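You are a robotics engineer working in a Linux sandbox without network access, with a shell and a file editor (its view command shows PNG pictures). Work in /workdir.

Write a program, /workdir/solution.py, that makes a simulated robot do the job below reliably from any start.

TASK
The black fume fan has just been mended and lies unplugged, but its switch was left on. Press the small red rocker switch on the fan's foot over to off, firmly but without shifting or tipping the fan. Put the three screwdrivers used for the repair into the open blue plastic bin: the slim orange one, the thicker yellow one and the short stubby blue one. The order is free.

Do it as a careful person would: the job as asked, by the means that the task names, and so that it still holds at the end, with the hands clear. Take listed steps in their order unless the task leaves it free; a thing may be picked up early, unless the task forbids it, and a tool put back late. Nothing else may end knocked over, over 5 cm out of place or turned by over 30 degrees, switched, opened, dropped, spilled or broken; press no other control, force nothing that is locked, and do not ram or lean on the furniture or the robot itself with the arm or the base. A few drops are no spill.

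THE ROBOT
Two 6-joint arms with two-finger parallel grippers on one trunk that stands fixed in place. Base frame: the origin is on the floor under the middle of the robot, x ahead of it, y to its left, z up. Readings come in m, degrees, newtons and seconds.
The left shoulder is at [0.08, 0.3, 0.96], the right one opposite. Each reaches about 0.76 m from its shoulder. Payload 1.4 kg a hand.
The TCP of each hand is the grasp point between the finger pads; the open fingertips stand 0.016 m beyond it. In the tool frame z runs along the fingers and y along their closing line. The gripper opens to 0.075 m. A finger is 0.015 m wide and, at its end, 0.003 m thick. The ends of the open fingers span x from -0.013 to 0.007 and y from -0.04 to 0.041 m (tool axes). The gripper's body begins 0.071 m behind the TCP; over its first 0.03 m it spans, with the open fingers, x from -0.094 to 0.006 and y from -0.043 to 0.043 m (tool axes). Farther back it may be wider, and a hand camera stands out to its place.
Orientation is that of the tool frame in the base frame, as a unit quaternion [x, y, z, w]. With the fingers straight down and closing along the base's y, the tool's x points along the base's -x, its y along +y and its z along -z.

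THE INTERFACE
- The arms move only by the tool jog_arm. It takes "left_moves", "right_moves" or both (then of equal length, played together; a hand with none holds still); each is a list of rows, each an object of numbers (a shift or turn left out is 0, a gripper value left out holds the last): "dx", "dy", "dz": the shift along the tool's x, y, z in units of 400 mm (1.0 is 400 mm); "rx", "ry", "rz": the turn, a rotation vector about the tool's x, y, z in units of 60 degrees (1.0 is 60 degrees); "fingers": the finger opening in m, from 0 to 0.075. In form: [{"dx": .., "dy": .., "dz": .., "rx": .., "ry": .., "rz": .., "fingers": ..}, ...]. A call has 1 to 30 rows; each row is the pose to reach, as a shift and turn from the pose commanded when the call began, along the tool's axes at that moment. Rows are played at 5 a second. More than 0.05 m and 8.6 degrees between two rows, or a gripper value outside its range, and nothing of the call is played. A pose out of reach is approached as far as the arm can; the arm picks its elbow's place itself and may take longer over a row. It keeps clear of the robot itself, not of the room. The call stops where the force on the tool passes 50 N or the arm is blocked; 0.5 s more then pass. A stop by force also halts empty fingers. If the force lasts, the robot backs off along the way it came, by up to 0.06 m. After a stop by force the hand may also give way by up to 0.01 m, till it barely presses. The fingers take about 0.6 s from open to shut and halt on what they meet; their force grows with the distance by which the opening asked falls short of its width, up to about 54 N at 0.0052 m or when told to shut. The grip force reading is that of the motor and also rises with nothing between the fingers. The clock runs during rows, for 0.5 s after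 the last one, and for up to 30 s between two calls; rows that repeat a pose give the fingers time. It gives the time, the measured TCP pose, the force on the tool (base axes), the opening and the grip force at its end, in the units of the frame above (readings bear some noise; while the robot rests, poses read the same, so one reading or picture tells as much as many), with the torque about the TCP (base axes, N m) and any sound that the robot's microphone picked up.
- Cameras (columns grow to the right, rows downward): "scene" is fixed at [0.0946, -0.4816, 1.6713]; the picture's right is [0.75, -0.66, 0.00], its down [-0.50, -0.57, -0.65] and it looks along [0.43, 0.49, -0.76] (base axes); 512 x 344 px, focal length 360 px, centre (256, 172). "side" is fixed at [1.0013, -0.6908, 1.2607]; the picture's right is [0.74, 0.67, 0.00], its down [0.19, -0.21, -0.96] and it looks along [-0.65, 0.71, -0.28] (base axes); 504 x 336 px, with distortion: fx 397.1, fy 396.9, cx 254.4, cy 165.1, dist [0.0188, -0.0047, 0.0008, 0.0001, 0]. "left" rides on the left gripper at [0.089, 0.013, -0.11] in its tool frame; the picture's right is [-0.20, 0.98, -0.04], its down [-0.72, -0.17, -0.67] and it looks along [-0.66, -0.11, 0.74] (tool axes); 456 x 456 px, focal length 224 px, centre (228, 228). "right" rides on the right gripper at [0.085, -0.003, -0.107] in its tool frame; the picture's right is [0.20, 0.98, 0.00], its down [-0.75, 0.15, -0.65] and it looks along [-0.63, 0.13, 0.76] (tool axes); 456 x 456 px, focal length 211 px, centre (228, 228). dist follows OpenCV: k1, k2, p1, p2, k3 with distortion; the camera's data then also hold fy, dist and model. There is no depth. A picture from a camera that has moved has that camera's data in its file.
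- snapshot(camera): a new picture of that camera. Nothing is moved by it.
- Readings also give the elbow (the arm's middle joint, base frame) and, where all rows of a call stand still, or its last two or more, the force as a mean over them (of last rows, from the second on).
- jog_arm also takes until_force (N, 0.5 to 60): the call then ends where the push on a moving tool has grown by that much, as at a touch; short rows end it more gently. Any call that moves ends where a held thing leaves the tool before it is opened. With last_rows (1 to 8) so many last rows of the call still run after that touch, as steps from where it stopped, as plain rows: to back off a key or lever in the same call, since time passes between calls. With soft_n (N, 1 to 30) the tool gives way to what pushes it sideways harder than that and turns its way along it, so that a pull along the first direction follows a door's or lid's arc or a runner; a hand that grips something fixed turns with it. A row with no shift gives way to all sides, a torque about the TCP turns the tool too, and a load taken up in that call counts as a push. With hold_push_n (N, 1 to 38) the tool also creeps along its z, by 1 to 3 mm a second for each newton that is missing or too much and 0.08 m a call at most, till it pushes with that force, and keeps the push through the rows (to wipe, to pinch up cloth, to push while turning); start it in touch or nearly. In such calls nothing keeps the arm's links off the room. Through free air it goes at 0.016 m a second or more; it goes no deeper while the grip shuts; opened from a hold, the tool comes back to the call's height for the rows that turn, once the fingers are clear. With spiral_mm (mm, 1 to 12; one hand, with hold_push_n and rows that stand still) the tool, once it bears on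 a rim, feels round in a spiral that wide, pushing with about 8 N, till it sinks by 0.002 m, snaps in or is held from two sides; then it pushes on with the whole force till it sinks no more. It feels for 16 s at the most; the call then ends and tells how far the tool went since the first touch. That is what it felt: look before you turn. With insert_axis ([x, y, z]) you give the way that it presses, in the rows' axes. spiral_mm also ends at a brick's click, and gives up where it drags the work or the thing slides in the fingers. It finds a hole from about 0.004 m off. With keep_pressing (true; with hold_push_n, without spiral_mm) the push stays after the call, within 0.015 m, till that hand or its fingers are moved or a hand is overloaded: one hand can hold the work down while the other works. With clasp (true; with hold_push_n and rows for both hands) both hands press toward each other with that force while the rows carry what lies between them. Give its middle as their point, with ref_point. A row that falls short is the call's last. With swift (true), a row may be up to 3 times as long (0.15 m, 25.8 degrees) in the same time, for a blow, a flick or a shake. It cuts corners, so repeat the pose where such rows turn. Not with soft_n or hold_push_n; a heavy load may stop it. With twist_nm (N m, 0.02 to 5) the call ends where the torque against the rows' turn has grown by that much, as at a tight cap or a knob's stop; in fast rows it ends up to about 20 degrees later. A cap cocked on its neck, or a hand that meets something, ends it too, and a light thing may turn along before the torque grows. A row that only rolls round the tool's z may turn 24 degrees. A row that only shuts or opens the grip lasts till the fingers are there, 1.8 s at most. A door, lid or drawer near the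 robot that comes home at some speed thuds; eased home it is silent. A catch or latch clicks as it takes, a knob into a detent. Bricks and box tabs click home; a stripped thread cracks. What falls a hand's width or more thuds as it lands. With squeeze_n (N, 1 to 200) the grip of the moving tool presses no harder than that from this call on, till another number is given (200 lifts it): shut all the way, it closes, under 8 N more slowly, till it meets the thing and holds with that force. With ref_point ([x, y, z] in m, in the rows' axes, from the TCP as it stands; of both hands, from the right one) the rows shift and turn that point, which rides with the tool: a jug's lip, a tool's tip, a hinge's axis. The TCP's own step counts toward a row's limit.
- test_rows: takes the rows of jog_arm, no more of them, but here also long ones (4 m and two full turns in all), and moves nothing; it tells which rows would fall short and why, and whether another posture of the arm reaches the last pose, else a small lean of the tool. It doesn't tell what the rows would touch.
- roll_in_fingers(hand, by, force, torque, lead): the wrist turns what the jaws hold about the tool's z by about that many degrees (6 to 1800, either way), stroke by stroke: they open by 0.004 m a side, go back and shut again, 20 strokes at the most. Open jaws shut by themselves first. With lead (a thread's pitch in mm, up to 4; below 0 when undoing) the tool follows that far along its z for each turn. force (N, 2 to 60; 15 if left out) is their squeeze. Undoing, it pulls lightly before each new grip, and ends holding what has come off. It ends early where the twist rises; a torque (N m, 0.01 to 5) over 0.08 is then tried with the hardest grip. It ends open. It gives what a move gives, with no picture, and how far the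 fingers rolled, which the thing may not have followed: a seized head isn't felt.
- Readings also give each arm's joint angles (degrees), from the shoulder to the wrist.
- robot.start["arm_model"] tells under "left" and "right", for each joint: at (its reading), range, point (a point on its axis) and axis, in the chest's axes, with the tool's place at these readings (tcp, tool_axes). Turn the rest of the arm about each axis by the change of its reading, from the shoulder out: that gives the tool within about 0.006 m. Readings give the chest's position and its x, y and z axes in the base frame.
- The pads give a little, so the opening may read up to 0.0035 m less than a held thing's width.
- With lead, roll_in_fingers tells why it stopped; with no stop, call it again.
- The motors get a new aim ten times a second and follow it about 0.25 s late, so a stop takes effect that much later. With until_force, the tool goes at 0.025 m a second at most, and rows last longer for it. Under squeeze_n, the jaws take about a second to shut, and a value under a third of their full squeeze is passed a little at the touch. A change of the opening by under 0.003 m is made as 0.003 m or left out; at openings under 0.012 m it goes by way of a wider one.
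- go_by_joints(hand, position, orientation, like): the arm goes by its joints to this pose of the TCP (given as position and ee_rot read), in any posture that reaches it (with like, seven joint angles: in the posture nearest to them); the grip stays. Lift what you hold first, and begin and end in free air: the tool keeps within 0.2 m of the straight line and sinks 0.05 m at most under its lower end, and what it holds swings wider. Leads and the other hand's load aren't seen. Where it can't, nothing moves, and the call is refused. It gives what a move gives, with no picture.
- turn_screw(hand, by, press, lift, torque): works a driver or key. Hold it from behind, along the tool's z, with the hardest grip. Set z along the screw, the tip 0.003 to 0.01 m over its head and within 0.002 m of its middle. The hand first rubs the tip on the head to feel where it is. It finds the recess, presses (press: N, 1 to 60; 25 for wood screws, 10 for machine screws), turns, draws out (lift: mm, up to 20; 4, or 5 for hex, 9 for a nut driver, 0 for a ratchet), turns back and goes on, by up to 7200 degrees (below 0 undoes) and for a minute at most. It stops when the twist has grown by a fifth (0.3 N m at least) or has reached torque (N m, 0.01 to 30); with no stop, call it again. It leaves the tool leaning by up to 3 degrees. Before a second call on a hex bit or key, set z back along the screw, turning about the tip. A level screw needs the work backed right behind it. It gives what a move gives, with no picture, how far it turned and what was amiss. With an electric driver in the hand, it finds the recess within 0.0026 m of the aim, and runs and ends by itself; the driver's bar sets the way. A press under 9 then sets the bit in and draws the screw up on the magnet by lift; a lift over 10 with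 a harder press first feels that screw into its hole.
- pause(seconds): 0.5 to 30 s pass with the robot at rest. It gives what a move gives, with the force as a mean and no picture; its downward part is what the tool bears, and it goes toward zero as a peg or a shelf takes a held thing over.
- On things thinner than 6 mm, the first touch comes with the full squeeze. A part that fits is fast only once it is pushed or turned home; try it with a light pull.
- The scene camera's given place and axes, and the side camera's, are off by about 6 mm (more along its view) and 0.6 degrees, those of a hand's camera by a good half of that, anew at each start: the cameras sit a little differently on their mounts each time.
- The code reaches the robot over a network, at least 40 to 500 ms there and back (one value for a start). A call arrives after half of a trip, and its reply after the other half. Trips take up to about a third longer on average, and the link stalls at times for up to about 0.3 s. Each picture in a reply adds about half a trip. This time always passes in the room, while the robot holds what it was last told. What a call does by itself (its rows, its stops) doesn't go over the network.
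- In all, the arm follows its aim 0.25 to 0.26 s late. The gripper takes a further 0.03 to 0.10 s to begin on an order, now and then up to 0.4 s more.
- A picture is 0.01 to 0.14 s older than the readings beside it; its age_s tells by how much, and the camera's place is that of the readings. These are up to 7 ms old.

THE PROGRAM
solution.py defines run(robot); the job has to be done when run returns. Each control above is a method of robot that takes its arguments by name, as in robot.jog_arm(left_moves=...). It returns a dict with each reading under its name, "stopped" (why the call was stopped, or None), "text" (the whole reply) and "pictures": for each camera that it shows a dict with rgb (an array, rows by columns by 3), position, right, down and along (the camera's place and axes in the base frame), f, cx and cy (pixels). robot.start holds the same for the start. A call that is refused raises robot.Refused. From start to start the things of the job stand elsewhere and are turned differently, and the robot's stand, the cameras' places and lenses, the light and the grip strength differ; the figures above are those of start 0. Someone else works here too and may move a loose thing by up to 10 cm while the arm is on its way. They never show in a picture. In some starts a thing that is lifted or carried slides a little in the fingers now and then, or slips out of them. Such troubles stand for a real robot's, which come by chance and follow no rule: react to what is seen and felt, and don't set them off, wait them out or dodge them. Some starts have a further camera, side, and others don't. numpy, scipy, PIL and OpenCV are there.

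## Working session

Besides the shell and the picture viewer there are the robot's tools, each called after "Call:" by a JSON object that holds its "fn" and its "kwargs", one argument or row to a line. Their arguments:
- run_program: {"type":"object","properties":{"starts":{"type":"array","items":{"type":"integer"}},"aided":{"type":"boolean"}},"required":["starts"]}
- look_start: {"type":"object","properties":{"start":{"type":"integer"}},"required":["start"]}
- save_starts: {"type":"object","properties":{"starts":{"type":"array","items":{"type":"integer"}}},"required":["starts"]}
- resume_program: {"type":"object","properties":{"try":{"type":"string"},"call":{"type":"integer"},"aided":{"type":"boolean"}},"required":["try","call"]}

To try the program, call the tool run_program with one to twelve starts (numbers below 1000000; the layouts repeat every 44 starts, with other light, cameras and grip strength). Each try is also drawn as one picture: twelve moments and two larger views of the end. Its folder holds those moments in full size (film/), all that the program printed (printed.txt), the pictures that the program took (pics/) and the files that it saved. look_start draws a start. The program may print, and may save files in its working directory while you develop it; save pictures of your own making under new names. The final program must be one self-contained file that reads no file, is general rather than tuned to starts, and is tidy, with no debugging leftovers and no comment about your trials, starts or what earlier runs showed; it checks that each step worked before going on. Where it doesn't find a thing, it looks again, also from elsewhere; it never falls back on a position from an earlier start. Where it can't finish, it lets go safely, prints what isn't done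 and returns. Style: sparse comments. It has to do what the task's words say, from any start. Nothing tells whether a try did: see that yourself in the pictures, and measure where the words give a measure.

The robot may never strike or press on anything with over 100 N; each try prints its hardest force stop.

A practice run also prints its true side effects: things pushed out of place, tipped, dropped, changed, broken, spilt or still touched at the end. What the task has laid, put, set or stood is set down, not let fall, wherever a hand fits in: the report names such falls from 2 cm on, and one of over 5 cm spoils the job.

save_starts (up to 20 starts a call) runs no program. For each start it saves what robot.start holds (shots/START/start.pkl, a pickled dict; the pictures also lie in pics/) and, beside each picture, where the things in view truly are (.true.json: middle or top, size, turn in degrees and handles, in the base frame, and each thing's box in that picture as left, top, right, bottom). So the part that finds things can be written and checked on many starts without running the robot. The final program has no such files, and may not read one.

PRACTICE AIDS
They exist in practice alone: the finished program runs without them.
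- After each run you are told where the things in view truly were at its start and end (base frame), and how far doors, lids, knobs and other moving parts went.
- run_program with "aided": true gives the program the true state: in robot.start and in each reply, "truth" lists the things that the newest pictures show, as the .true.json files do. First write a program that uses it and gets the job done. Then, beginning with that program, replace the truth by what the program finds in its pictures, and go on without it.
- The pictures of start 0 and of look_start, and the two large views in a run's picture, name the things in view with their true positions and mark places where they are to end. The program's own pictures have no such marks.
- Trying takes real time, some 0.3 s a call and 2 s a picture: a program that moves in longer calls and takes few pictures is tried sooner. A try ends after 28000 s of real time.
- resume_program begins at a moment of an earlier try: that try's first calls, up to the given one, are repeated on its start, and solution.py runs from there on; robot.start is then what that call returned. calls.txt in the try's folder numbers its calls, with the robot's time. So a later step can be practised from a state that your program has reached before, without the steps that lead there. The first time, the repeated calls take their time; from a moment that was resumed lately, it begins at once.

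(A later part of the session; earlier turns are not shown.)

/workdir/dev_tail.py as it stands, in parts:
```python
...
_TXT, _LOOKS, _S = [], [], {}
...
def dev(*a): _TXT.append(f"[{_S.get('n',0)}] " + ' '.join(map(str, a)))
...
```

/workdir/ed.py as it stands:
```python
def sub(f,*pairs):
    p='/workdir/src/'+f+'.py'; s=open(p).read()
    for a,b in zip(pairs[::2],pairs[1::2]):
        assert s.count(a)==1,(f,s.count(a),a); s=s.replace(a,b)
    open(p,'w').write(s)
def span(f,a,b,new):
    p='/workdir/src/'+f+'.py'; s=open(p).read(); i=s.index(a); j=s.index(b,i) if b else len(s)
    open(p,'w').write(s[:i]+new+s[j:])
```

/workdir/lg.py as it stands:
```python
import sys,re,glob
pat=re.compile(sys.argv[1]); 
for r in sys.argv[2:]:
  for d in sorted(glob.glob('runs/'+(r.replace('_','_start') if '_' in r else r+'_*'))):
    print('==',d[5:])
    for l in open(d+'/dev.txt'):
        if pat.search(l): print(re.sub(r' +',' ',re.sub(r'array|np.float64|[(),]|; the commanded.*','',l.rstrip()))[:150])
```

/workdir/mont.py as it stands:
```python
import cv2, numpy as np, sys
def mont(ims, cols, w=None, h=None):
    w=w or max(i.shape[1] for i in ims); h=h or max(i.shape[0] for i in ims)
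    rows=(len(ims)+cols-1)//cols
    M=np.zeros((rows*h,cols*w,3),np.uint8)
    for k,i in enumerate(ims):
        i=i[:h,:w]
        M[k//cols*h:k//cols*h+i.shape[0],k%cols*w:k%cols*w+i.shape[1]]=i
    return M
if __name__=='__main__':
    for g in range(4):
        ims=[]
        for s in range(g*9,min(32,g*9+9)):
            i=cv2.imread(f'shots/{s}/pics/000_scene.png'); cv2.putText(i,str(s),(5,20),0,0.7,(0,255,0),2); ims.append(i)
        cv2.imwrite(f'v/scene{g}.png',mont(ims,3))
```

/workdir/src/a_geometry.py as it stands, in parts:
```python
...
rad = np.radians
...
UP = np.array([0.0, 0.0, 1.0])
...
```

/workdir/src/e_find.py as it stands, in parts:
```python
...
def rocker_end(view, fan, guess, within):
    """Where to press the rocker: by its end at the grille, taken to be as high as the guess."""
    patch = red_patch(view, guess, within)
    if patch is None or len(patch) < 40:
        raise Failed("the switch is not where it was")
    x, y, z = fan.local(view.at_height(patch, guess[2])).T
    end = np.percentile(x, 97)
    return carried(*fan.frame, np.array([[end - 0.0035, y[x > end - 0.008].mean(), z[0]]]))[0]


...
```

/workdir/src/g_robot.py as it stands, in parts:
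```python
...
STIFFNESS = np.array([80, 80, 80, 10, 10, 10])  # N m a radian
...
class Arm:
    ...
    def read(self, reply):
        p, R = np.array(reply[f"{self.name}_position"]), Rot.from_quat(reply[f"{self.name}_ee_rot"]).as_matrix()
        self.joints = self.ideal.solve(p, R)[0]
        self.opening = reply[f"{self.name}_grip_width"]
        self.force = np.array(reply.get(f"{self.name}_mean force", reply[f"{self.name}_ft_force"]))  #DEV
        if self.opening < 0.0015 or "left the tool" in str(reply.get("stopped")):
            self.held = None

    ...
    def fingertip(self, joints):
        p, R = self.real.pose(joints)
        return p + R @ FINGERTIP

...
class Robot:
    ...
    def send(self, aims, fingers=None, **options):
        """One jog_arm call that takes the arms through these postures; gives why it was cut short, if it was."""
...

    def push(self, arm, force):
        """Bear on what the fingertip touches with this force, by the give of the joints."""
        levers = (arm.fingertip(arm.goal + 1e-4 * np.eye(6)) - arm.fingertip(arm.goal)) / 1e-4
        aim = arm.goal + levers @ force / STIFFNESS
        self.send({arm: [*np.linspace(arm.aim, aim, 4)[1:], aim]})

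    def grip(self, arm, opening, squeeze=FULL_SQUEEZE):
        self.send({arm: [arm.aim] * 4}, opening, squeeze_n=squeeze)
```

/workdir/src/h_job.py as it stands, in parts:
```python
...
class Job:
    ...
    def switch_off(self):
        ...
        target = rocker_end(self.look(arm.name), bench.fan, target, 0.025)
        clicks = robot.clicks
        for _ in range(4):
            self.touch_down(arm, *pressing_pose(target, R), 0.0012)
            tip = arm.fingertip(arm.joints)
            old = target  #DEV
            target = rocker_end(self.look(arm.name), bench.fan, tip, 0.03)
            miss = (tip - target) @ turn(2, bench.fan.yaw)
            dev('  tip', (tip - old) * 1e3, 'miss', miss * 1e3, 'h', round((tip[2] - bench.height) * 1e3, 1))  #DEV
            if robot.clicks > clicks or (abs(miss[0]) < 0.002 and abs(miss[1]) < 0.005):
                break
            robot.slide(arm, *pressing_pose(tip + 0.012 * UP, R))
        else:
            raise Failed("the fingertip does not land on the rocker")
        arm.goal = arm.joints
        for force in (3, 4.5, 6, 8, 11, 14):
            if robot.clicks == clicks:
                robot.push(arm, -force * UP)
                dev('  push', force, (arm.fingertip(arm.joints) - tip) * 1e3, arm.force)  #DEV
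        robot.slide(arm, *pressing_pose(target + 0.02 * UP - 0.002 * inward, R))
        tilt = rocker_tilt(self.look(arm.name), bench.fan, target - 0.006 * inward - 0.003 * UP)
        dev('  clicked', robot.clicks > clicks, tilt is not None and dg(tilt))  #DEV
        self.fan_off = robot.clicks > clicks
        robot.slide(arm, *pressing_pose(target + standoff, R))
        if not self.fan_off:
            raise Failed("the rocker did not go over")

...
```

```bash
cd /workdir && cat src/f_plan.py; cat t13.py; python lg.py . 017_11 | head -40;  python lg.py . 017_16 | head -40
```

```text
# ---------------------------------------------------------------- planning

FINGERTIP = np.array([0.003, 0, 0.016])
FINGER = wire([(0.007, 0.003, 0.016), (-0.001, 0.003, 0.016), (-0.028, 0.008, -0.013), (-0.062, 0.022, -0.048),
               (0.007, 0.022, -0.048), (0.007, 0.008, -0.013)])
PLATE = np.vstack([wire(grid((-0.094, 0.006), (-0.044, 0.044), [-0.068])[[0, 1, 3, 2]]),
                   grid((-0.094, 0.006), (-0.044, 0, 0.044), [-0.088])])
HOVER, BIN_HOVER = 0.08, 0.145


def finger_spheres(p, R, opening):
    finger = FINGER + (0, opening / 2, 0)
    return carried(p, R, np.vstack([finger, finger * (1, -1, 1)])), np.zeros(2 * len(finger))


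def body_spheres(arm, q):
    """The gripper's body, the camera on its stalk and the arm's links."""
    elbow, wrist, p, R = arm.real.chain(q)
    motor = grid([-0.044], [0], (-0.11, -0.135, -0.166))
    stalk = np.linspace((0.015, 0, -0.11), arm.eye, 5)
    links = [wrist + share * (elbow - wrist) for share in (0, 0.2, 0.4, 0.6, 0.8, 1)]
    return joined([(carried(p, R, PLATE), np.zeros(len(PLATE))), (carried(p, R, motor), [0.034, 0.034, 0.04]),
                   (carried(p, R, stalk), [0.009] * 4 + [0.013]), (np.stack(links, -2), [0.04] * 6)])


def load_spheres(arm, q, opening):
    """The fingers and what they hold."""
    p, R = arm.real.pose(q)
    return joined([finger_spheres(p, R, opening)] + ([arm.held.carried(p, R).spheres()] if arm.held else []))


def arm_room(bench, arm, q, opening, lying=None, in_bin=False):
    """The least gap between the arm and what it must not touch."""
    body = body_spheres(arm, q)
    whole = joined([body, finger_spheres(*arm.real.pose(q), opening)])
    room = np.minimum(bench.room(whole, in_bin), (body[0][..., 2] - body[1]).min(-1) - bench.felt)
    return room if lying is None else np.minimum(room, sphere_gap(whole, lying) + 0.005)


def reach_cost(slack):
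    return short(slack, 0.012, 0.012) + short(slack, 0.003, 0.0005)


def room_cost(room):
    return short(room, 0.022, 0.008) + short(room, 0.008, 0.001)


def jaw_width(kind):
    return 2 * kind.radius + 0.026


@dataclass
class Grasp:
    arm: object
    share: float
    pivot: float
    roll: float
    twist: float

    RANGES = (0.05, 0.97), rad([-35, 62]), rad([-35, 35]), rad([-45, 225])

    def pose(self, bench, driver):
        """The TCP pose with the lower fingertip on the bench."""
        R = tool_frame(bearing(driver.axis) + self.twist, self.pivot, self.roll)
        p = driver.butt + driver.axis * np.asarray(self.share * driver.length)[..., None] - 0.002 * R[..., 0]
        lowest = finger_spheres(p, R, 2 * driver.kind.radius)[0][..., 2].min(-1)
        return p + R[..., 2] * ((bench.felt - lowest) / R[..., 2, 2])[..., None], R

    def hover(self, bench, driver, distance=HOVER):
        p, R = self.pose(bench, driver)
        return p + distance * unit(UP - R[..., 2]), R

    def cost(self, bench, driver):
        kind, arm = driver.kind, self.arm
        q, slack = arm.real.solve(*self.pose(bench, driver))
        above, slack_above = arm.real.solve_leaning(*self.hover(bench, driver))
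        others = bench.others(kind, driver.handle.reshape(-1, 3).mean(0))
        room = arm_room(bench, arm, np.stack([q, above]), jaw_width(kind), others).min(0)
        off_grip = short(self.share, kind.grip[0], 0.03) + np.minimum(short(kind.grip[1], self.share, 0.04), 10)
        off_grip += 10 * (np.abs(self.share - kind.collar) * kind.length < 0.015)
        return (reach_cost(np.minimum(slack, slack_above)) + room_cost(room) + off_grip + (self.pivot / rad(35)) ** 2
                + (self.roll / rad(11)) ** 2 + (np.tan(self.twist) / rad(14)) ** 2)


def laying_pose(held, middle, yaw, dip, roll):
    """The TCP pose that gives a held screwdriver this middle and direction."""
    up = unit(held.axis * held.axis[..., 2:] - UP)
    R = turn(2, yaw) @ turn(1, dip) @ turn(0, roll) @ np.stack([held.axis, np.cross(up, held.axis), up], -2)
    return middle - np.einsum("...ij,...j->...i", R, held.at([0.5])[..., 0, :]), R


def lowered(held, p, R, floor, heap=None):
    """The same pose at the height where the screwdriver or a finger meets the floor or what lies on it."""
    centres, radii = joined([held.carried(p, R).spheres(), finger_spheres(p, R, 2 * held.kind.radius + 0.006)])
    rise = floor + (radii - centres[..., 2]).max(-1)
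    if heap is not None:
        overlap = (radii[:, None] + heap[1]) ** 2 - ((centres[..., None, :2] - heap[0][:, :2]) ** 2).sum(-1)
        tops = np.where(overlap > 0, heap[0][:, 2] + np.sqrt(np.abs(overlap)), 0).max(-1, initial=0)
        rise = np.maximum(rise, (tops - centres[..., 2]).max(-1))
    return p + UP * rise[..., None], R


def release_width(kind):
    return 2 * kind.radius + 0.01


@dataclass
class Berth:
    """A place in the bin."""
    arm: object
    along: float
    across: float
    yaw: float
    dip: float
    roll: float
    drop: float

    RANGES = (-1, 1), (-1, 1), rad([-135, 225]), rad([-25, 25]), rad([-40, 40]), (-0.02, 0.03)

    def pose(self, bench, held):
        extent = np.abs(level(self.yaw)[..., :2]) * (held.length / 2 - held.kind.radius) + held.kind.radius
        play = np.maximum(bench.bin.size[:2] / 2 - bench.wall - extent, 0) / bench.bin.size[:2]
        middle = bench.bin.point(vector(self.along * play[..., 0], self.across * play[..., 1], 0))
        p, R = laying_pose(held, middle, bench.bin.yaw + self.yaw, self.dip, self.roll)
        centres, radii = joined(bench.content())
        return lowered(held, p, R, bench.felt + BIN_FLOOR + np.maximum(self.drop, 0), (centres - 0.005 * UP, radii + 0.005))

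    def cost(self, bench, held):
        arm, kind = self.arm, held.kind
        p, R = self.pose(bench, held)
        laid = held.carried(p, R)
        centres, radii = laid.spheres()
        inside = (bench.bin_inside(centres) - radii).min(-1)
        q, slack = arm.real.solve(p, R)
        above, slack_above = arm.real.solve_leaning(np.stack([p + 0.05 * UP, p + BIN_HOVER * UP]), np.stack([R] * 2))
        room = arm_room(bench, arm, np.stack([q, above[0]]), release_width(kind), in_bin=True).min(0)
        room = np.minimum(room, sphere_gap(body_spheres(arm, q), joined(bench.content())))
        fall = laid.handle[..., 2] - kind.radius - bench.felt - BIN_FLOOR
        to_knobs = norm(centres[..., None, :2] - bench.content()[0][0][:, :2]).min(-1, initial=1) - KNOB_RADIUS - radii
        on_knobs = (ramp(to_knobs, 0.006, -0.008) * (radii / 0.008) ** 2).sum(-1)
        aside = np.abs(bench.bin.local(laid.handle)[..., 1]) / 0.045
        return (reach_cost(np.minimum(slack, slack_above.min(0))) + room_cost(room) + room_cost(inside + 0.009)
                + (fall / 0.012) ** 2 + on_knobs + (2 - len(bench.stowed)) * np.maximum(1 - aside, 0)
                + (self.roll / rad(40)) ** 2 + (self.dip / rad(25)) ** 2 + short(0.008, self.drop, 0.007))


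@dataclass
class Spot:
    """A place on the bench at which a screwdriver is taken anew."""
    arm: object
    x: float
    y: float
    yaw: float
    roll: float

    RANGES = (0.38, 0.68), (-0.25, 0.15), rad([-180, 200]), rad([-35, 35])

    def pose(self, bench, held):
        return lowered(held, *laying_pose(held, vector(self.x, self.y, 0), self.yaw, rad(2), self.roll), bench.felt)

    def cost(self, bench, held, next_grasp):
        arm, kind = self.arm, held.kind
        p, R = self.pose(bench, held)
        laid = held.carried(p, R)
        spheres, others = laid.spheres(), bench.others(kind, p.mean(0))
        q, slack = arm.real.solve_leaning(np.stack([p, p + 0.06 * UP]), np.stack([R] * 2))
        room = arm_room(bench, arm, q, jaw_width(kind), others).min(0)
        bare, edge = (on_map(CELL * ndimage.distance_transform_edt(area), spheres[0]) - spheres[1]
                      for area in (bench.bare, bench.extent))
        free = np.min([bare.min(-1), sphere_gap(spheres, others), bench.room(spheres)], 0)
        return (reach_cost(slack.min(0)) + room_cost(room - 0.01) + room_cost(free - 0.01) + (self.roll / rad(11)) ** 2
                + short(edge[..., :7].min(-1), 0.06, 0.012) + next_grasp.cost(bench, laid))


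def plan_berth(bench, arm, held, seed=None):
    x, cost = search(lambda *x: Berth(arm, *x).cost(bench, held), Berth.RANGES, 1200, seed=seed)
    return Berth(arm, *x), cost


def plan_spot(bench, arm, held, next_grasp):
    x, cost = search(lambda *x: Spot(arm, *x).cost(bench, held, next_grasp), Spot.RANGES)
    return Spot(arm, *x), cost


def plan_grasp(bench, arm, driver):
    """The best grasp by this arm, whatever follows it."""
    x, cost = search(lambda *x: Grasp(arm, *x).cost(bench, driver), Grasp.RANGES)
    return Grasp(arm, *x), cost


def adjust_grasp(bench, grasp, driver):
    """The nearest good grasp once the screwdriver's place is better known."""
    planned = np.array([grasp.share, grasp.pivot, grasp.roll, grasp.twist])
    leeway = np.r_[0.03, rad([8, 8, 8])]

    def cost(*x):
        return Grasp(grasp.arm, *x).cost(bench, driver) + 4 * (((vector(*x) - planned) / leeway) ** 2).sum(-1)

    x, least = search(cost, np.c_[planned - leeway, planned + leeway], 150)
    return Grasp(grasp.arm, *x), least


def plan_stowing(bench, arm, driver, in_place=True):
    """The grasp that serves best to lay a screwdriver into the bin: where it lies, or if it could lie anywhere."""
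    def cost(*x):
        grasp = Grasp(arm, *x[:4])
        held = driver.relative(*grasp.pose(bench, driver))
        taking = grasp.cost(bench, driver) if in_place else (grasp.pivot / rad(35)) ** 2
        return taking + Berth(arm, *x[4:]).cost(bench, held)

    rolls, plans = rad([-18, 18]) if in_place else (0, 0), []
    for twist, yaw in product((0, np.pi), rad([0, 180] + [-90, 90] * (driver.kind.length < bench.bin.size[1]).item())):
        ranges = [driver.kind.grip, rad([-25, 45]), rolls, (twist, twist), *Berth.RANGES]
        ranges[6] = yaw + rad([-45, 45])
        plans.append(search(cost, ranges, 250, 10))
    x, least = min(plans, key=itemgetter(1))
    return Grasp(arm, *x[:4]), least, x[4:]


def pressing_pose(point, R):
    return point - R @ FINGERTIP, R


def plan_press(bench, arm):
    """The turn of the hand for the switch: leant away from the grille, with the camera looking along it."""
    def frame(heading, pitch, lean):
        return tool_frame(bench.fan.yaw + heading, pitch, -np.sign(heading) * lean)

    def cost(heading, pitch, lean):
        q, slack = arm.real.solve(*pressing_pose(bench.switch + 0.008 * level(bench.fan.yaw), frame(heading, pitch, lean)))
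        body = body_spheres(arm, q)
        room = np.minimum(bench.room(body), sphere_gap(body, bench.others(None, bench.switch)))
        return (reach_cost(slack - 0.008) + room_cost(room) + (heading > 0) + (pitch / rad(15)) ** 2
                + (np.cos(heading) / rad(8)) ** 2 + ((lean - rad(35)) / rad(8)) ** 2)

    x, least = search(cost, rad([(-110, 110), (-15, 25), (30, 55)]))
    return frame(*x), least


def plan_look(bench, arm, side):
    """A posture from which the hand camera sees the bin's floor, looking to the left (1) or the right (-1)."""
    points = bench.bin.point(grid((-0.42, 0, 0.42), (-0.4, 0.4), [0.1]))
    fingertip = (0.016 * UP - arm.eye) @ arm.lens

    def posture(dx, dy, z, heading, pitch, lean):
        outward = bearing(bench.bin.foot - arm.real.base)
        return arm.real.solve(bench.bin.foot + vector(dx, dy, z), tool_frame(outward + side * heading, pitch, -side * lean))

    def cost(*x):
        q, slack = posture(*x)
        eye, axes = arm.camera_pose(q)
        seen = (points - eye[:, None]) @ axes
        u, v = np.moveaxis(seen[..., :2] / np.maximum(seen[..., 2:], 0.01), -1, 0)
        hand = (fingertip[1] + 0.8 * np.abs(u * fingertip[2] - fingertip[0])) / fingertip[2]
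        unseen = ramp(np.max([np.abs(u) - 0.95, -v - 0.95, v - hand], 0), -0.1, 0.4)
        unseen += ramp(bench.bin_sight(eye[:, None], points), 0.01, -0.04)
        room = np.minimum(arm_room(bench, arm, q, 0), bench.room(load_spheres(arm, q, 0)))
        return 20 * unseen.mean(-1) + reach_cost(slack - 0.005) + room_cost(room - 0.025)

    ranges = (-0.2, 0.1), (-0.2, 0.2), (0.16, 0.3), rad([20, 115]), rad([-35, 25]), rad([-10, 45])
    return posture(*search(cost, ranges, 300)[0])[0]


def plan_way(bench, arm, goal, opening):
    """Joint waypoints to a goal, over what stands between, by raising the arm at the shoulder."""
    raises = grid(*[rad([0, 4, 8, 13, 19, 26, 34, 44])] * 2)[:, :, None] * np.eye(6)[1]
    ways = np.stack([arm.goal + 0 * raises[:, 0], arm.goal - raises[:, 0], goal - raises[:, 1], goal + 0 * raises[:, 0]], 1)
    q = np.concatenate([np.linspace(ways[:, k], ways[:, k + 1], count, axis=1) for k, count in enumerate((10, 30, 10))], 1)
    low = load_spheres(arm, q, opening)
    room = np.min([arm_room(bench, arm, q, opening, bench.others(None, arm.fingertip(goal))), bench.room(low),
                   (low[0][..., 2] - low[1]).min(-1) - bench.height - 0.01], 0)
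    cost = short(room, 0.04, 0.01).mean(1) + short(room.min(1), 0.03, 0.005) + 2 * raises.sum((1, 2))
    cost += short(q[..., 1].min(1), rad(-35), rad(5))
    best = cost.argmin()
    if room[best].min() < min(room[best, 0], room[best, -1], 0.012) - 0.008:
        raise Failed("there is no clear way for the arm")
    return ways[best, 1:]
from dev import *
ims=[]
for run in sys.argv[1:]:
  for l in looks(run.replace('_','_start'),lambda l:'switch' in l['tag'] and 'look_round' not in l['tag']):
    v=l['view']; B=l['bench']; t=l['T'].get('fume fan switch'); f=l['T'].get('fume fan')
    if not v.arm: continue
    print(l['n'],'est',B.switch*1e3,round(B.height*1e3),dg(B.fan.yaw),'tip',(v.tcp+v.tool@(0.003,0,.016))*1e3,t and {k:t[k] for k in t if k not in('name','box')},f and (f['centre'],f['yaw']+90,f['size'],f['foot_top_z']))
    ims.append(crop(v,B.switch+.008*UP,.04,370))
show(ims,min(4,len(ims)))
== 017_start11
[19] seen stubby 0.82 [485. 39.] 36
[19] seen yellow 0.77 [ 578. -100.] 1
[19] seen orange 0.74 [734. -7.] 11
[19] press left 0.0 36
[26] touch 0.002 [-1.4 0.4 0. ] [-0.7 0. 2.5]
[27] touch 0.007 [-1.3 0.7 4.4] [-6. 2.6 3.2]
[28] touch 0.012 [-0.9 0.9 8.8] [-5.2 1.2 5.7]
[29] tip [-0.9 0.9 -3.2] miss [-2.6 1.3 0. ] h 30.8
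[35] touch 0.002 [ 1.6 -1.2 3.6] [-2.5 0.5 3.5]
[36] touch 0.007 [ 1.5 -1.2 7.9] [-1.9 0.2 5. ]
[37] tip [ 1.5 -1.2 0.9] miss [ 3.3 -3.4 0. ] h 31.7
[42] touch 0.002 [ 0.1 -0. 1.7] [-1.2 -0.1 3.5]
[43] touch 0.007 [ 0.2 -0.6 6.5] [-7.9 3.2 4.5]
[44] tip [ 0.2 -0.6 -0.5] miss [-1.3 0.9 0. ] h 31.3
[45] push 3 [-1.1 -1.1 -0.3] [ 0.2 -0.5 4.9]
[46] push 4.5 [-0.8 -0.2 -1.1] [ 1.1 -1.7 4.6]
[47] push 6 [-1.3 -1.3 -1.5] [0.3 0.3 6. ]
[48] push 8 [-1.7 -0.9 -2. ] [-1.2 0.4 8.2]
[49] push 11 [-2.5 -0.8 -3.1] [ 1.5 -0.7 10.4]
[50] push 14 [-3.5 -0.3 -4.4] [-1. 0.2 12.8]
[51] FAILED a move was refused row 1 steps farther than a row can; nothing moved
[53] press left 0.0 36
[54] FAILED a move was refused row 1 steps farther than a row can; nothing moved
[57] FAILED a move was refused row 1 steps farther than a row can; nothing moved
[60] FAILED a move was refused row 1 steps farther than a row can; nothing moved
[63] FAILED a move was refused row 1 steps farther than a row can; nothing moved
[66] FAILED a move was refused row 1 steps farther than a row can; nothing moved
[69] FAILED a move was refused row 1 steps farther than a row can; nothing moved
[72] FAILED a move was refused row 1 steps farther than a row can; nothing moved
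[74] press left 0.0 36
[75] FAILED a move was refused row 1 steps farther than a row can; nothing moved
[77] press left 0.0 36
[78] FAILED a move was refused row 1 steps farther than a row can; nothing moved
[81] FAILED a move was refused row 1 steps farther than a row can; nothing moved
[84] FAILED a move was refused row 1 steps farther than a row can; nothing moved
[87] FAILED a move was refused row 1 steps farther than a row can; nothing moved
[90] FAILED a move was refused row 1 steps farther than a row can; nothing moved
[93] FAILED a move was refused row 1 steps farther than a row can; nothing moved
[96] FAILED a move was refused row 1 steps farther than a row can; nothing moved
== 017_start16
[19] seen stubby 0.84 [531. 122.] -167
[19] seen yellow 0.8 [646. -71.] 3
[19] seen orange 0.72 [690. -8.] 170
[19] press left 0.0 36
[26] touch 0.002 [-0.6 -0.2 0.5] [-0.8 0. 2.2]
[27] touch 0.007 [-1. 0.4 2.1] [-8. 3.6 0.4]
[28] touch 0.012 [-0.9 0.3 6.9] [ 0.4 -1.1 4.2]
[29] tip [-0.9 0.3 -5.1] miss [-4.7 -0.9 0. ] h 28.9
[35] touch 0.002 [-1.2 0.1 2.8] [-1. -0.2 2.8]
[36] touch 0.007 [-0.9 -0.4 7.6] [-7.5 3.2 2.7]
[37] tip [-0.9 -0.4 0.6] miss [ 0.5 -3.7 0. ] h 29.5
[38] push 3 [-0.8 -1.3 -0.4] [-0.3 -0.4 3.5]
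[39] push 4.5 [-1. -1. -1.] [ 1.3 -1.4 4.8]
[40] push 6 [-1.5 -1.6 -1.6] [-1.3 0.8 4.9]
[41] push 8 [-1.6 -1.3 -2.6] [-3. 1.2 7.2]
[42] push 11 [-2.7 -1.8 -4. ] [-2.6 0.2 9.4]
[43] push 14 [-3.5 -1.1 -5.2] [ 1. 0. 12.2]
[44] FAILED a move was refused row 1 steps farther than a row can; nothing moved
[46] press left 0.0 36
[47] FAILED a move was refused row 1 steps farther than a row can; nothing moved
[50] FAILED a move was refused row 1 steps farther than a row can; nothing moved
[53] FAILED a move was refused row 1 steps farther than a row can; nothing moved
[56] FAILED a move was refused row 1 steps farther than a row can; nothing moved
[59] FAILED a move was refused row 1 steps farther than a row can; nothing moved
[62] FAILED a move was refused row 1 steps farther than a row can; nothing moved
[65] FAILED a move was refused row 1 steps farther than a row can; nothing moved
[67] press left 0.0 36
[68] FAILED a move was refused row 1 steps farther than a row can; nothing moved
[70] press left 0.0 36
[71] FAILED a move was refused row 1 steps farther than a row can; nothing moved
[74] FAILED a move was refused row 1 steps farther than a row can; nothing moved
[77] FAILED a move was refused row 1 steps farther than a row can; nothing moved
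[80] FAILED a move was refused row 1 steps farther than a row can; nothing moved
[83] FAILED a move was refused row 1 steps farther than a row can; nothing moved
[86] FAILED a move was refused row 1 steps farther than a row can; nothing moved
[89] FAILED a move was refused row 1 steps farther than a row can; nothing moved
[91] press left 0.0 36
[92] FAILED a move was refused row 1 steps farther than a row can; nothing moved
[94] press left 0.0 36
```

```bash
cd /workdir && export OMP_NUM_THREADS=1; python t13.py 017_16 017_11; cat dev.py | head -90; cat dev_tail.py
```

```text
22 est [599.7 163.6 867.5] 840 (1,) tip [555.6 181.7 934.5] {'centre': [0.605, 0.163, 0.873], 'handles': [[0.598, 0.163, 0.874], [0.61, 0.164, 0.877]], 'moves': 'turns', 'axis': [0.02, -1.0, 0.0], 'pivot': [0.605, 0.163, 0.871], 'now': 12.0, 'shut_open': [-12.0, 12.0]} ([0.638, 0.216, 0.921], 1.0, [0.166, 0.094, 0.15], [0.846, 0.996])
24 est [599.7 163.6 867.5] 840 (1,) tip [593.7 165.  893.4] {'centre': [0.605, 0.163, 0.873], 'handles': [[0.598, 0.163, 0.874], [0.61, 0.164, 0.877]], 'moves': 'turns', 'axis': [0.02, -1.0, 0.0], 'pivot': [0.605, 0.163, 0.871], 'now': 12.0, 'shut_open': [-12.0, 12.0]} ([0.638, 0.216, 0.921], 1.0, [0.166, 0.094, 0.15], [0.846, 0.996])
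29 est [599.7 163.6 867.5] 840 (1,) tip [601.7 164.4 868.9] {'centre': [0.605, 0.163, 0.873], 'handles': [[0.598, 0.163, 0.874], [0.61, 0.164, 0.877]], 'moves': 'turns', 'axis': [0.02, -1.0, 0.0], 'pivot': [0.605, 0.163, 0.871], 'now': 11.9, 'shut_open': [-12.0, 12.0]} ([0.638, 0.216, 0.921], 1.0, [0.166, 0.094, 0.15], [0.846, 0.996])
37 est [599.7 163.6 867.5] 840 (1,) tip [605.5 165.1 869.5] {'centre': [0.605, 0.163, 0.873], 'handles': [[0.598, 0.163, 0.874], [0.611, 0.164, 0.877]], 'moves': 'turns', 'axis': [0.02, -1.0, 0.0], 'pivot': [0.605, 0.163, 0.871], 'now': 11.8, 'shut_open': [-12.0, 12.0]} ([0.638, 0.216, 0.921], 1.0, [0.166, 0.094, 0.15], [0.846, 0.996])
22 est [565.9 144.1 782.5] 754 (2,) tip [520.8 161.2 849. ] {'centre': [0.573, 0.146, 0.783], 'handles': [[0.566, 0.146, 0.785], [0.579, 0.146, 0.787]], 'moves': 'turns', 'axis': [0.03, -1.0, 0.0], 'pivot': [0.573, 0.146, 0.781], 'now': 12.0, 'shut_open': [-12.0, 12.0]} ([0.607, 0.191, 0.831], 2.0, [0.141, 0.093, 0.15], [0.757, 0.906])
24 est [565.9 144.1 782.5] 754 (2,) tip [564.4 141.3 808.9] {'centre': [0.573, 0.146, 0.783], 'handles': [[0.566, 0.146, 0.785], [0.579, 0.146, 0.787]], 'moves': 'turns', 'axis': [0.03, -1.0, 0.0], 'pivot': [0.573, 0.146, 0.781], 'now': 12.0, 'shut_open': [-12.0, 12.0]} ([0.607, 0.191, 0.831], 2.0, [0.141, 0.093, 0.15], [0.757, 0.906])
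29 est [565.9 144.1 782.5] 754 (2,) tip [572.5 145.3 785.3] {'centre': [0.573, 0.146, 0.783], 'handles': [[0.566, 0.146, 0.785], [0.579, 0.146, 0.787]], 'moves': 'turns', 'axis': [0.03, -1.0, 0.0], 'pivot': [0.573, 0.146, 0.781], 'now': 11.0, 'shut_open': [-12.0, 12.0]} ([0.607, 0.191, 0.831], 2.0, [0.141, 0.093, 0.15], [0.757, 0.906])
37 est [565.9 144.1 782.5] 754 (2,) tip [576.8 142.9 786.2] {'centre': [0.573, 0.146, 0.783], 'handles': [[0.566, 0.146, 0.785], [0.579, 0.146, 0.787]], 'moves': 'turns', 'axis': [0.03, -1.0, 0.0], 'pivot': [0.573, 0.146, 0.781], 'now': 10.5, 'shut_open': [-12.0, 12.0]} ([0.607, 0.191, 0.831], 2.0, [0.141, 0.093, 0.15], [0.757, 0.906])
44 est [565.9 144.1 782.5] 754 (2,) tip [573.6 145.5 785.8] {'centre': [0.573, 0.146, 0.783], 'handles': [[0.566, 0.146, 0.785], [0.579, 0.146, 0.787]], 'moves': 'turns', 'axis': [0.03, -1.0, 0.0], 'pivot': [0.573, 0.146, 0.781], 'now': 11.1, 'shut_open': [-12.0, 12.0]} ([0.607, 0.191, 0.831], 2.0, [0.141, 0.093, 0.15], [0.757, 0.906])
import glob, pickle, sys, time
from common import load
from mont import mont
exec(''.join(open(f).read() for f in sorted(glob.glob('/workdir/src/*.py'))))
np.set_printoptions(precision=1,suppress=True,linewidth=200)
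SURV={int(f.split('start')[1].split('/')[0]):f for f in glob.glob('/workdir/runs/007_*/log.pkl')}
def rd(r,h): return np.array(r[h+'_position']),Rot.from_quat(r[h+'_ee_rot']).as_matrix()
def show(ims,cols,name='v/a.png',gamma=1):
    M=mont([np.ascontiguousarray(i[...,::-1]) if i.ndim==3 else np.dstack([i]*3) for i in ims],cols)
    cv2.imwrite(name,((M/255.)**gamma*255).astype('uint8'))
def survey(f,cal=True):
    L=pickle.load(open(f,'rb')); st=L[0][1]
    arms={h:Arm(h,st) for h in('left','right')}
    V=[]
    for t,r in L:
        if t=='snap':
            (h,p),=r['pictures'].items(); v=View(p); v.name=h
            if h in arms: a=arms[h]; a.read(r); v.ride(a,a.joints,a.opening)
            V.append(v)
    for a in arms.values():
        e=a.eye; centre_camera(a,[v for v in V if v.arm is a]); a.shift=a.eye-e
    for v in V:
        if v.arm: v.ride(v.arm,v.joints,v.opening)
    T={t['name']:t for _,r in L for t in r['truth']}
    X=calibrate(list(arms.values()),V) if cal else None
    return arms,V,T,X
NAMES=dict(stubby='stubby screwdriver',yellow='cross-head screwdriver',orange='flat screwdriver')
def truth_driver(k,T,h):
    t=T[NAMES[k.name]]; a=level(rad(t['yaw'])); L=t['size'][0]
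    return Driver(k,np.r_[t['centre'][:2],h+k.radius]-a*L/2,a,L)
def truth_bench(T):
    b=T['knob bin']; f=T['fume fan']
    W=Bench(b['foot_top_z'][0],None,None,None); W.felt=W.height
    W.bin=Box(np.r_[b['centre'][:2],W.height],rad(b['yaw']-90),np.array(b['size'])[[1,0,2]])
    W.fan=Box(np.r_[f['centre'][:2],W.height],rad(f['yaw']+90),np.array(f['size'])[[1,0,2]])
    W.lying={k:truth_driver(k,T,W.height) for k in KINDS if NAMES[k.name] in T}
    if 'fume fan switch' in T: W.switch=np.array(T['fume fan switch']['centre'])
    return W
def shot(s):
    d,T=load(s); arms={h:Arm(h,d) for h in('left','right')}
    return arms,truth_bench(T),T
dg=lambda *a: tuple(int(round(np.degrees(x))) for x in a)
import os
def cached(s):
    f=f'/workdir/cache/{s}.pkl'; os.makedirs('/workdir/cache',exist_ok=True)
    if not os.path.exists(f): pickle.dump(survey(SURV[s]),open(f,'wb'))
    return pickle.load(open(f,'rb'))
def crop(v,c,r,n=250,boxes=(),img=None,lines=(),gamma=.6):
    uv=v.project(c); k=n/2/(r*v.f/max((c-v.eye)@v.axes[:,2],.05)); sg=-1 if v.arm else 1
    A=np.array([[sg*k,0,n/2-sg*k*uv[0]],[0,sg*k,n/2-sg*k*uv[1]]])
    im=cv2.warpAffine(v.rgb if img is None else (np.dstack([img,img,np.maximum(img,v.hidden*.5)])*255).astype('uint8'),A,(n,n),flags=cv2.INTER_LINEAR)
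    if img is None: im=((im/255.)**gamma*255).astype('uint8')
    pr=lambda P:(v.project(P)@A[:,:2].T+A[:,2]).round().astype(np.int32)
    for b,col in zip(boxes,[(0,255,0),(255,0,0),(255,255,0)]):
        cv2.polylines(im,list(pr(b.corners())[BOX_EDGES]),False,col)
    for l,col in zip(lines,[(0,255,0),(255,0,255),(0,255,255)]*3): cv2.polylines(im,[pr(l)],False,col)
    return im
KN={k.name:k for k in KINDS}
def unplain(o):
    if isinstance(o,tuple) and len(o)==3 and isinstance(o[0],str) and o[0]=='@':
        c=globals()[o[1]]; x=c.__new__(c); x.__dict__.update(unplain(o[2]))
        if c is View: x.log=np.log(cv2.GaussianBlur(x.rgb.astype(np.float32),(0,0),0.6)+10)
        return x
    if isinstance(o,str) and o[:1]=='@': return KN[o[1:]]
    if isinstance(o,dict): return {unplain(k):unplain(v) for k,v in o.items()}
    if isinstance(o,list): return [unplain(v) for v in o]
    return o
def looks(run,pred=lambda l:'survey' not in l['tag']):
    out=[]
    for l in pickle.load(open((run if '/' in run else f'/workdir/runs/{run}')+'/looks.pkl','rb')):
        if pred(l):
            l=unplain(l); l['T']={t['name']:t for t in l['truth'] or []}; l['run']=run.split('/')[-1]
            if l['bench']: l['view'].classify(l['bench'].height)
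            out.append(l)
    return out
def full(v,txt='',n=342,boxes=(),lines=(),img=None,pts=()):
    im=(((v.rgb/255.)**.7*255) if img is None else np.dstack([img,img,np.maximum(img,v.hidden*.5)])*255).astype('uint8')
    pr=lambda P:v.project(P).clip(-3000,3000).round().astype(np.int32)
    for b,col in zip(boxes,[(0,255,0),(255,0,0),(255,255,0)]): cv2.polylines(im,list(pr(b.corners())[BOX_EDGES]),False,col)
    for l,col in zip(lines,[(0,255,0),(255,0,255),(0,255,255)]*3): cv2.polylines(im,[pr(l)],False,col); [cv2.circle(im,p.tolist(),3,col) for p in pr(l)]
    for p in pts: cv2.circle(im,pr(p).tolist(),3,(0,255,0),-1)
    if v.arm: im=im[::-1,::-1]
    im=cv2.resize(im,(n,n*im.shape[0]//im.shape[1]),interpolation=cv2.INTER_AREA); cv2.putText(im,txt,(2,14),0,.5,(255,255,255)); return im
KNOBS=np.array([(-17,35),(-18,-2),(-10,-33),(31,33),(23,1),(25,-35),(68,4),(73,33),(62,-37)])/1e3
def top(W,n=2000,txt=''):
    im=np.full((320,480,3),255,np.uint8); pr=lambda p:(int(240+p[0]*n),int(160-p[1]*n))
    h=W.bin.size/2-W.wall; cv2.rectangle(im,pr(-h),pr(h),(0,0,255))
    for k in W.knobs: cv2.circle(im,pr(k),int(.011*n),(120,120,120),-1)
    for k,d in W.stowed.items():
        col=dict(stubby=(0,0,160),yellow=(200,180,0),orange=(255,90,0))[k.name]; cv2.line(im,pr(d.butt),pr(d.at([1])[0]),col,2)


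import pickle as _pk, sys as _sys, traceback as _tb
np.set_printoptions(precision=1, suppress=True, linewidth=200)
_TXT, _LOOKS, _S = [], [], {}
dg = lambda *a: tuple(int(round(float(np.degrees(x)))) for x in a)
def dev(*a): _TXT.append(f"[{_S.get('n',0)}] " + ' '.join(map(str, a)))
def _plain(o):
    if isinstance(o, (Bench, Box, Driver, Arm, Kinematics)): return ('@', type(o).__name__, _plain(vars(o)))
    if isinstance(o, View): return ('@', 'View', _plain({k: v for k, v in vars(o).items() if k not in ('log', 'tint', 'colours')}))
    if isinstance(o, Kind): return '@' + o.name
    if isinstance(o, dict): return {_plain(k): _plain(v) for k, v in o.items()}
    if isinstance(o, list): return [_plain(v) for v in o]
    return o
class _Api:
    def __init__(s, r): s.r = r; s.start = r.start; s.Refused = r.Refused
    def __getattr__(s, k):
        def f(**kw):
            _S['n'] = _S.get('n', 0) + 1
            o = _S['last'] = getattr(s.r, k)(**kw)
            for x in o:
                if (x in ('stopped', 'heard') and o[x]) or 'reach' in x: dev('    !!', x, o[x])
            return o
        return f
_look = Robot.look
def _look2(self, camera):
    v = _look(self, camera); v.name = camera
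    tag = '/'.join(f.name for f in _tb.extract_stack()[:-1] if f.name in vars(Job) and f.name != 'look')
    job = _S.get('job')
    _LOOKS.append(dict(tag=tag, n=_S['n'], view=v if 'survey' in tag else _plain(v), bench=_plain(job.bench), truth=_S['last'].get('truth')))
    return v
Robot.look = _look2
_init = Job.__init__
def _init2(self, api): _S['job'] = self; _init(self, api)
Job.__init__ = _init2
_run = run
def run(robot):
    try: _run(_Api(robot))
    except Exception: dev(_tb.format_exc()); print(_tb.format_exc()[-600:])
    finally:
        open('dev.txt', 'w').write('\n'.join(_TXT) + '\n')
        _pk.dump(_plain(_LOOKS), open('looks.pkl', 'wb'))
```

View /workdir/v/a.png

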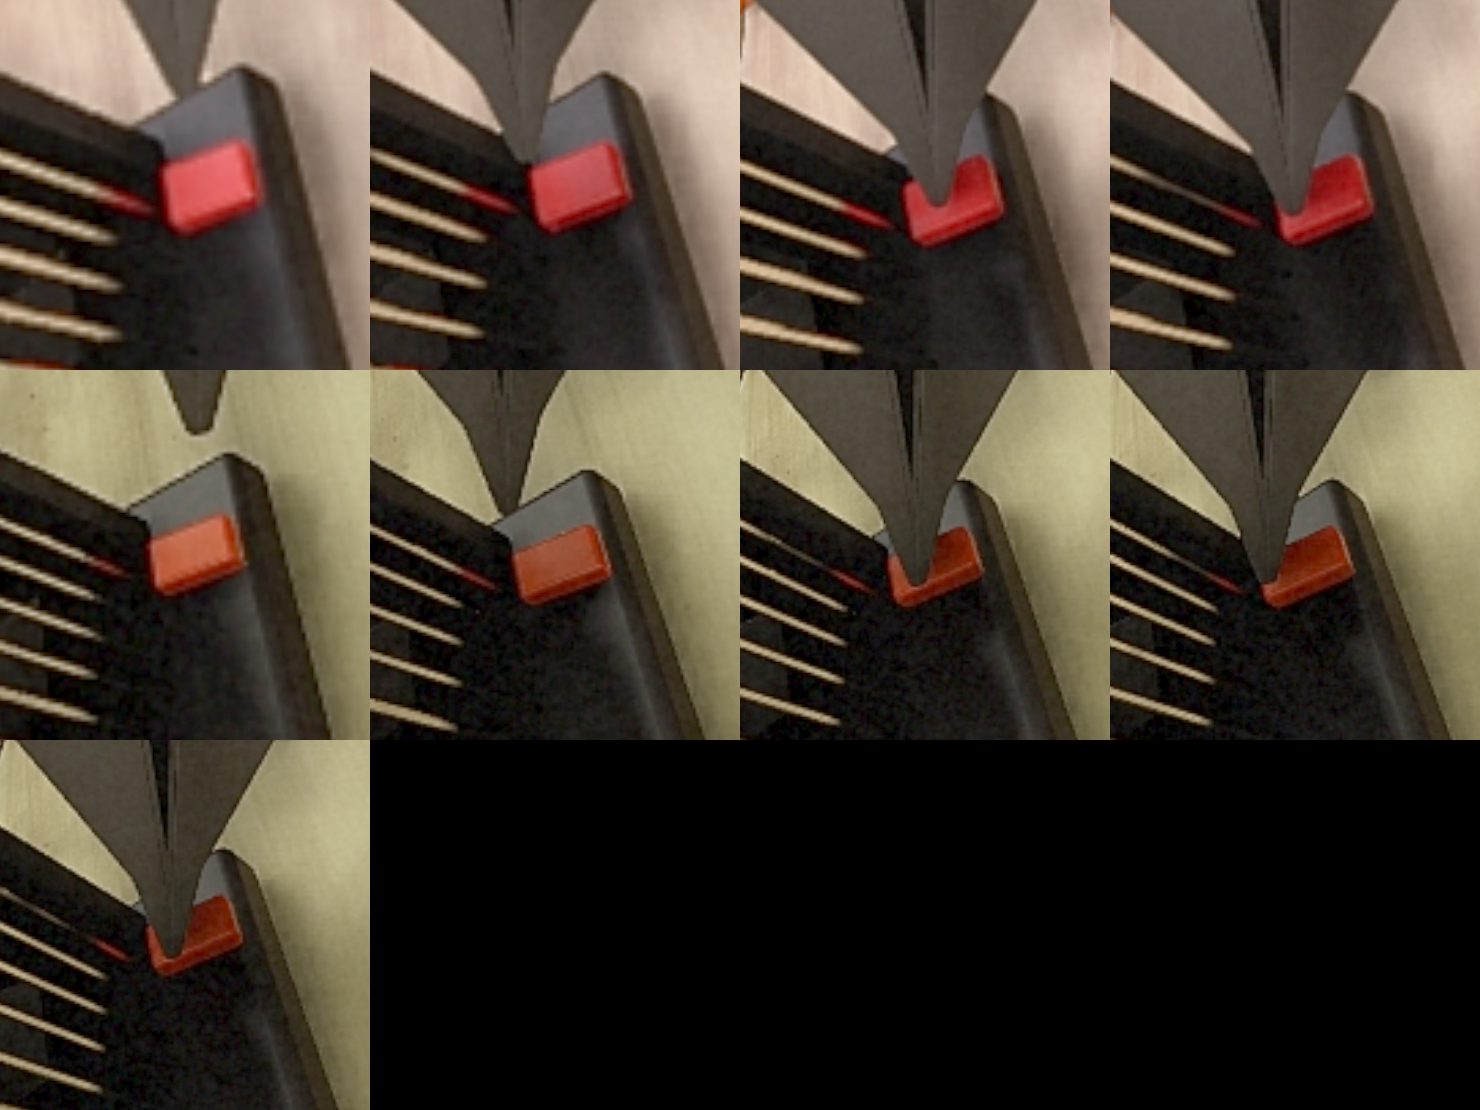

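```bash
cd /workdir && ls runs | sed 's/_start/:/' | tr '\n' ' '; echo; python lg.py 'press|click|push|switch|depth' 011 | cut -c1-150 | head -90; grep -n "def switch_off" -A48 src_v1/*job*.py | cut -c1-160
```

```text
003:7 004:0 004:3 004:4 004:8 005:3 006:3 007:1 007:10 007:11 007:12 007:14 007:16 007:2 007:24 007:5 007:6 007:8 007:9 008:3 009:3 010:0 010:12 010:3 011:1 011:10 011:11 011:14 011:16 011:9 012:1 012:11 012:16 012:3 013:11 013:16 013:3 014:1 015:11 016:11 017:11 017:16 
== 011_start1
== 011_start10
== 011_start11
== 011_start14
== 011_start16
[206] press left 0.1 37
[213] switch [ 3.6 -2.9 -7.3] 20.7 tilt 14
[221] clicked False 16
[231] clicked False 6
[240] clicked False 6
[252] clicked False 6
== 011_start9
105:    def switch_off(self):
106-        robot, bench = self.robot, self.bench
107-        (R, cost), arm = min(((plan_press(bench, arm), arm) for arm in robot.arms), key=lambda plan: plan[0][1])
108-        inward, along = level(bench.fan.yaw), level(bearing(R[:, 0]))
109-        dev('press', arm.name, round(cost, 1), dg(np.arccos(-R[2, 2])))  #DEV
110-        near = 0.025 * UP - 0.012 * inward
111-        self.hover(arm, *pressing_pose(bench.switch + 0.06 * UP - 0.05 * inward - 0.04 * along, R), 0)
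112-        views = [self.look(arm.name)]
113-        switch = find_switch(views * 2, bench.switch, 0.03)
114-        if switch is None:
115-            raise Failed("the switch is not where it was")
116-        watch = pressing_pose(switch + near - 0.005 * along, R)
117-        robot.slide(arm, *watch)
118-        robot.settle(arm)
119-        views.append(self.look(arm.name))
120-        switch = find_switch(views, switch, 0.025)
121-        dev('  switch', (switch - bench.switch) * 1e3, round((switch[2] - bench.height) * 1e3, 1), 'tilt', dg(rocker_tilt(views[-1], bench.fan, switch)))  #
122-        for offset, give in ((0.007, 0.011), (0.01, 0.014), (0.004, 0.014), (0.007, 0.022)):
123-            clicked = self.press(arm, switch + offset * inward, R, give)
124-            robot.slide(arm, *watch)
125-            view = self.look(arm.name)
126-            tilt = rocker_tilt(view, bench.fan, switch)
127-            dev('  clicked', clicked, dg(tilt))  #DEV
128-            if clicked:
129-                break
130-        robot.slide(arm, *pressing_pose(switch + 0.06 * UP - 0.05 * inward, R))
131-
132-    def press(self, arm, point, R, give):
133-        """Press straight down on a point till it clicks or the arm has given way by this much."""
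134-        robot = self.robot
135-        robot.slide(arm, *pressing_pose(point + 0.012 * UP, R))
136-        robot.settle(arm, 0.001)
137-        aim = point.copy()
138-        for _ in range(12):
139-            reply = robot.slide(arm, *pressing_pose(aim, R), step=0.005)
140-            dev('   ', (aim + arm.lag - point) * 1e3, round(arm.lag[2] * 1e3, 1), arm.force)  #DEV
141-            if "click" in str(reply.get("heard")) or arm.lag[2] > give:
142-                break
143-            aim[:2] = point[:2] - np.clip(0.7 * arm.lag[:2], -0.004, 0.004)
144-            aim[2] -= 0.003
145-        robot.slide(arm, *pressing_pose(point + 0.012 * UP, R))
146-        return "click" in str(reply.get("heard"))
147-
148-    # -- the screwdrivers
149-
150-    def touch_down(self, arm, p, R):
151-        """Lower the hand till it bears lightly; gives the height at which it does, above the one expected."""
152-        self.robot.slide(arm, p + 0.018 * UP, R)
153-        self.robot.settle(arm, 0.0015)
```

```bash
cd /workdir && cat ed.py build.py && python - <<'E'
from ed import sub, span
span('g_robot','    def push(self, arm, force):','    def grip(', '''    def push(self, arm, force):
        """Bear on what the fingertip touches with this force, by the give of the joints."""
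        levers = (arm.fingertip(arm.goal + 1e-4 * np.eye(6)) - arm.fingertip(arm.goal)) / 1e-4
        aim = arm.goal + levers @ force / STIFFNESS
        rows = 3 + int(np.abs(aim - arm.aim).sum() / rad(6))
        self.send({arm: [*np.linspace(arm.aim, aim, rows + 1)[1:], aim]})

''')
sub('h_job','''        for force in (3, 4.5, 6, 8, 11, 14):
            if robot.clicks == clicks:
                robot.push(arm, -force * UP)
                dev('  push', force, (arm.fingertip(arm.joints) - tip) * 1e3, arm.force)  #DEV
''','''        for force in (3, 4.5, 6, 8, 11, 14, 18):
            if robot.clicks == clicks:
                robot.push(arm, force * (0.4 * inward - UP))
                dev('  push', force, (arm.fingertip(arm.joints) - tip) * 1e3, arm.force, tru())  #DEV
        robot.push(arm, 0 * UP)
''',"""'h', round((tip[2] - bench.height) * 1e3, 1))""","""'h', round((tip[2] - bench.height) * 1e3, 1), tru())""")
sub('e_find','end - 0.0035, y','end - 0.0015, y')
s=open('dev_tail.py').read()
s=s.replace("_run = run\n","""def tru():
    T = {t['name']: t for t in _S['last'].get('truth') or []}
    return T.get('fume fan switch', {}).get('now'), T.get('fume fan', {}).get('centre')
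ONLY_SWITCH = True
if ONLY_SWITCH:
    Job.undone = lambda self: {} if self.fan_off or _S.get('n', 0) > 70 else {'sw': self.switch_off}
    Job.note_drivers = lambda self, views: []
_run = run
""")
open('dev_tail.py','w').write(s)
E
python build.py
```

```text
def sub(f,*pairs):
    p='/workdir/src/'+f+'.py'; s=open(p).read()
    for a,b in zip(pairs[::2],pairs[1::2]):
        assert s.count(a)==1,(f,s.count(a),a); s=s.replace(a,b)
    open(p,'w').write(s)
def span(f,a,b,new):
    p='/workdir/src/'+f+'.py'; s=open(p).read(); i=s.index(a); j=s.index(b,i) if b else len(s)
    open(p,'w').write(s[:i]+new+s[j:])
import glob,sys
s=''.join(open(f).read() for f in sorted(glob.glob('/workdir/src/*.py')))
if 'final' in sys.argv: s=''.join(l for l in s.splitlines(True) if '#DEV' not in l)
else: s+=open('/workdir/dev_tail.py').read()
compile(s,'solution.py','exec'); open('/workdir/solution.py','w').write(s); print(len(s.splitlines()),'lines')
1778 lines
```

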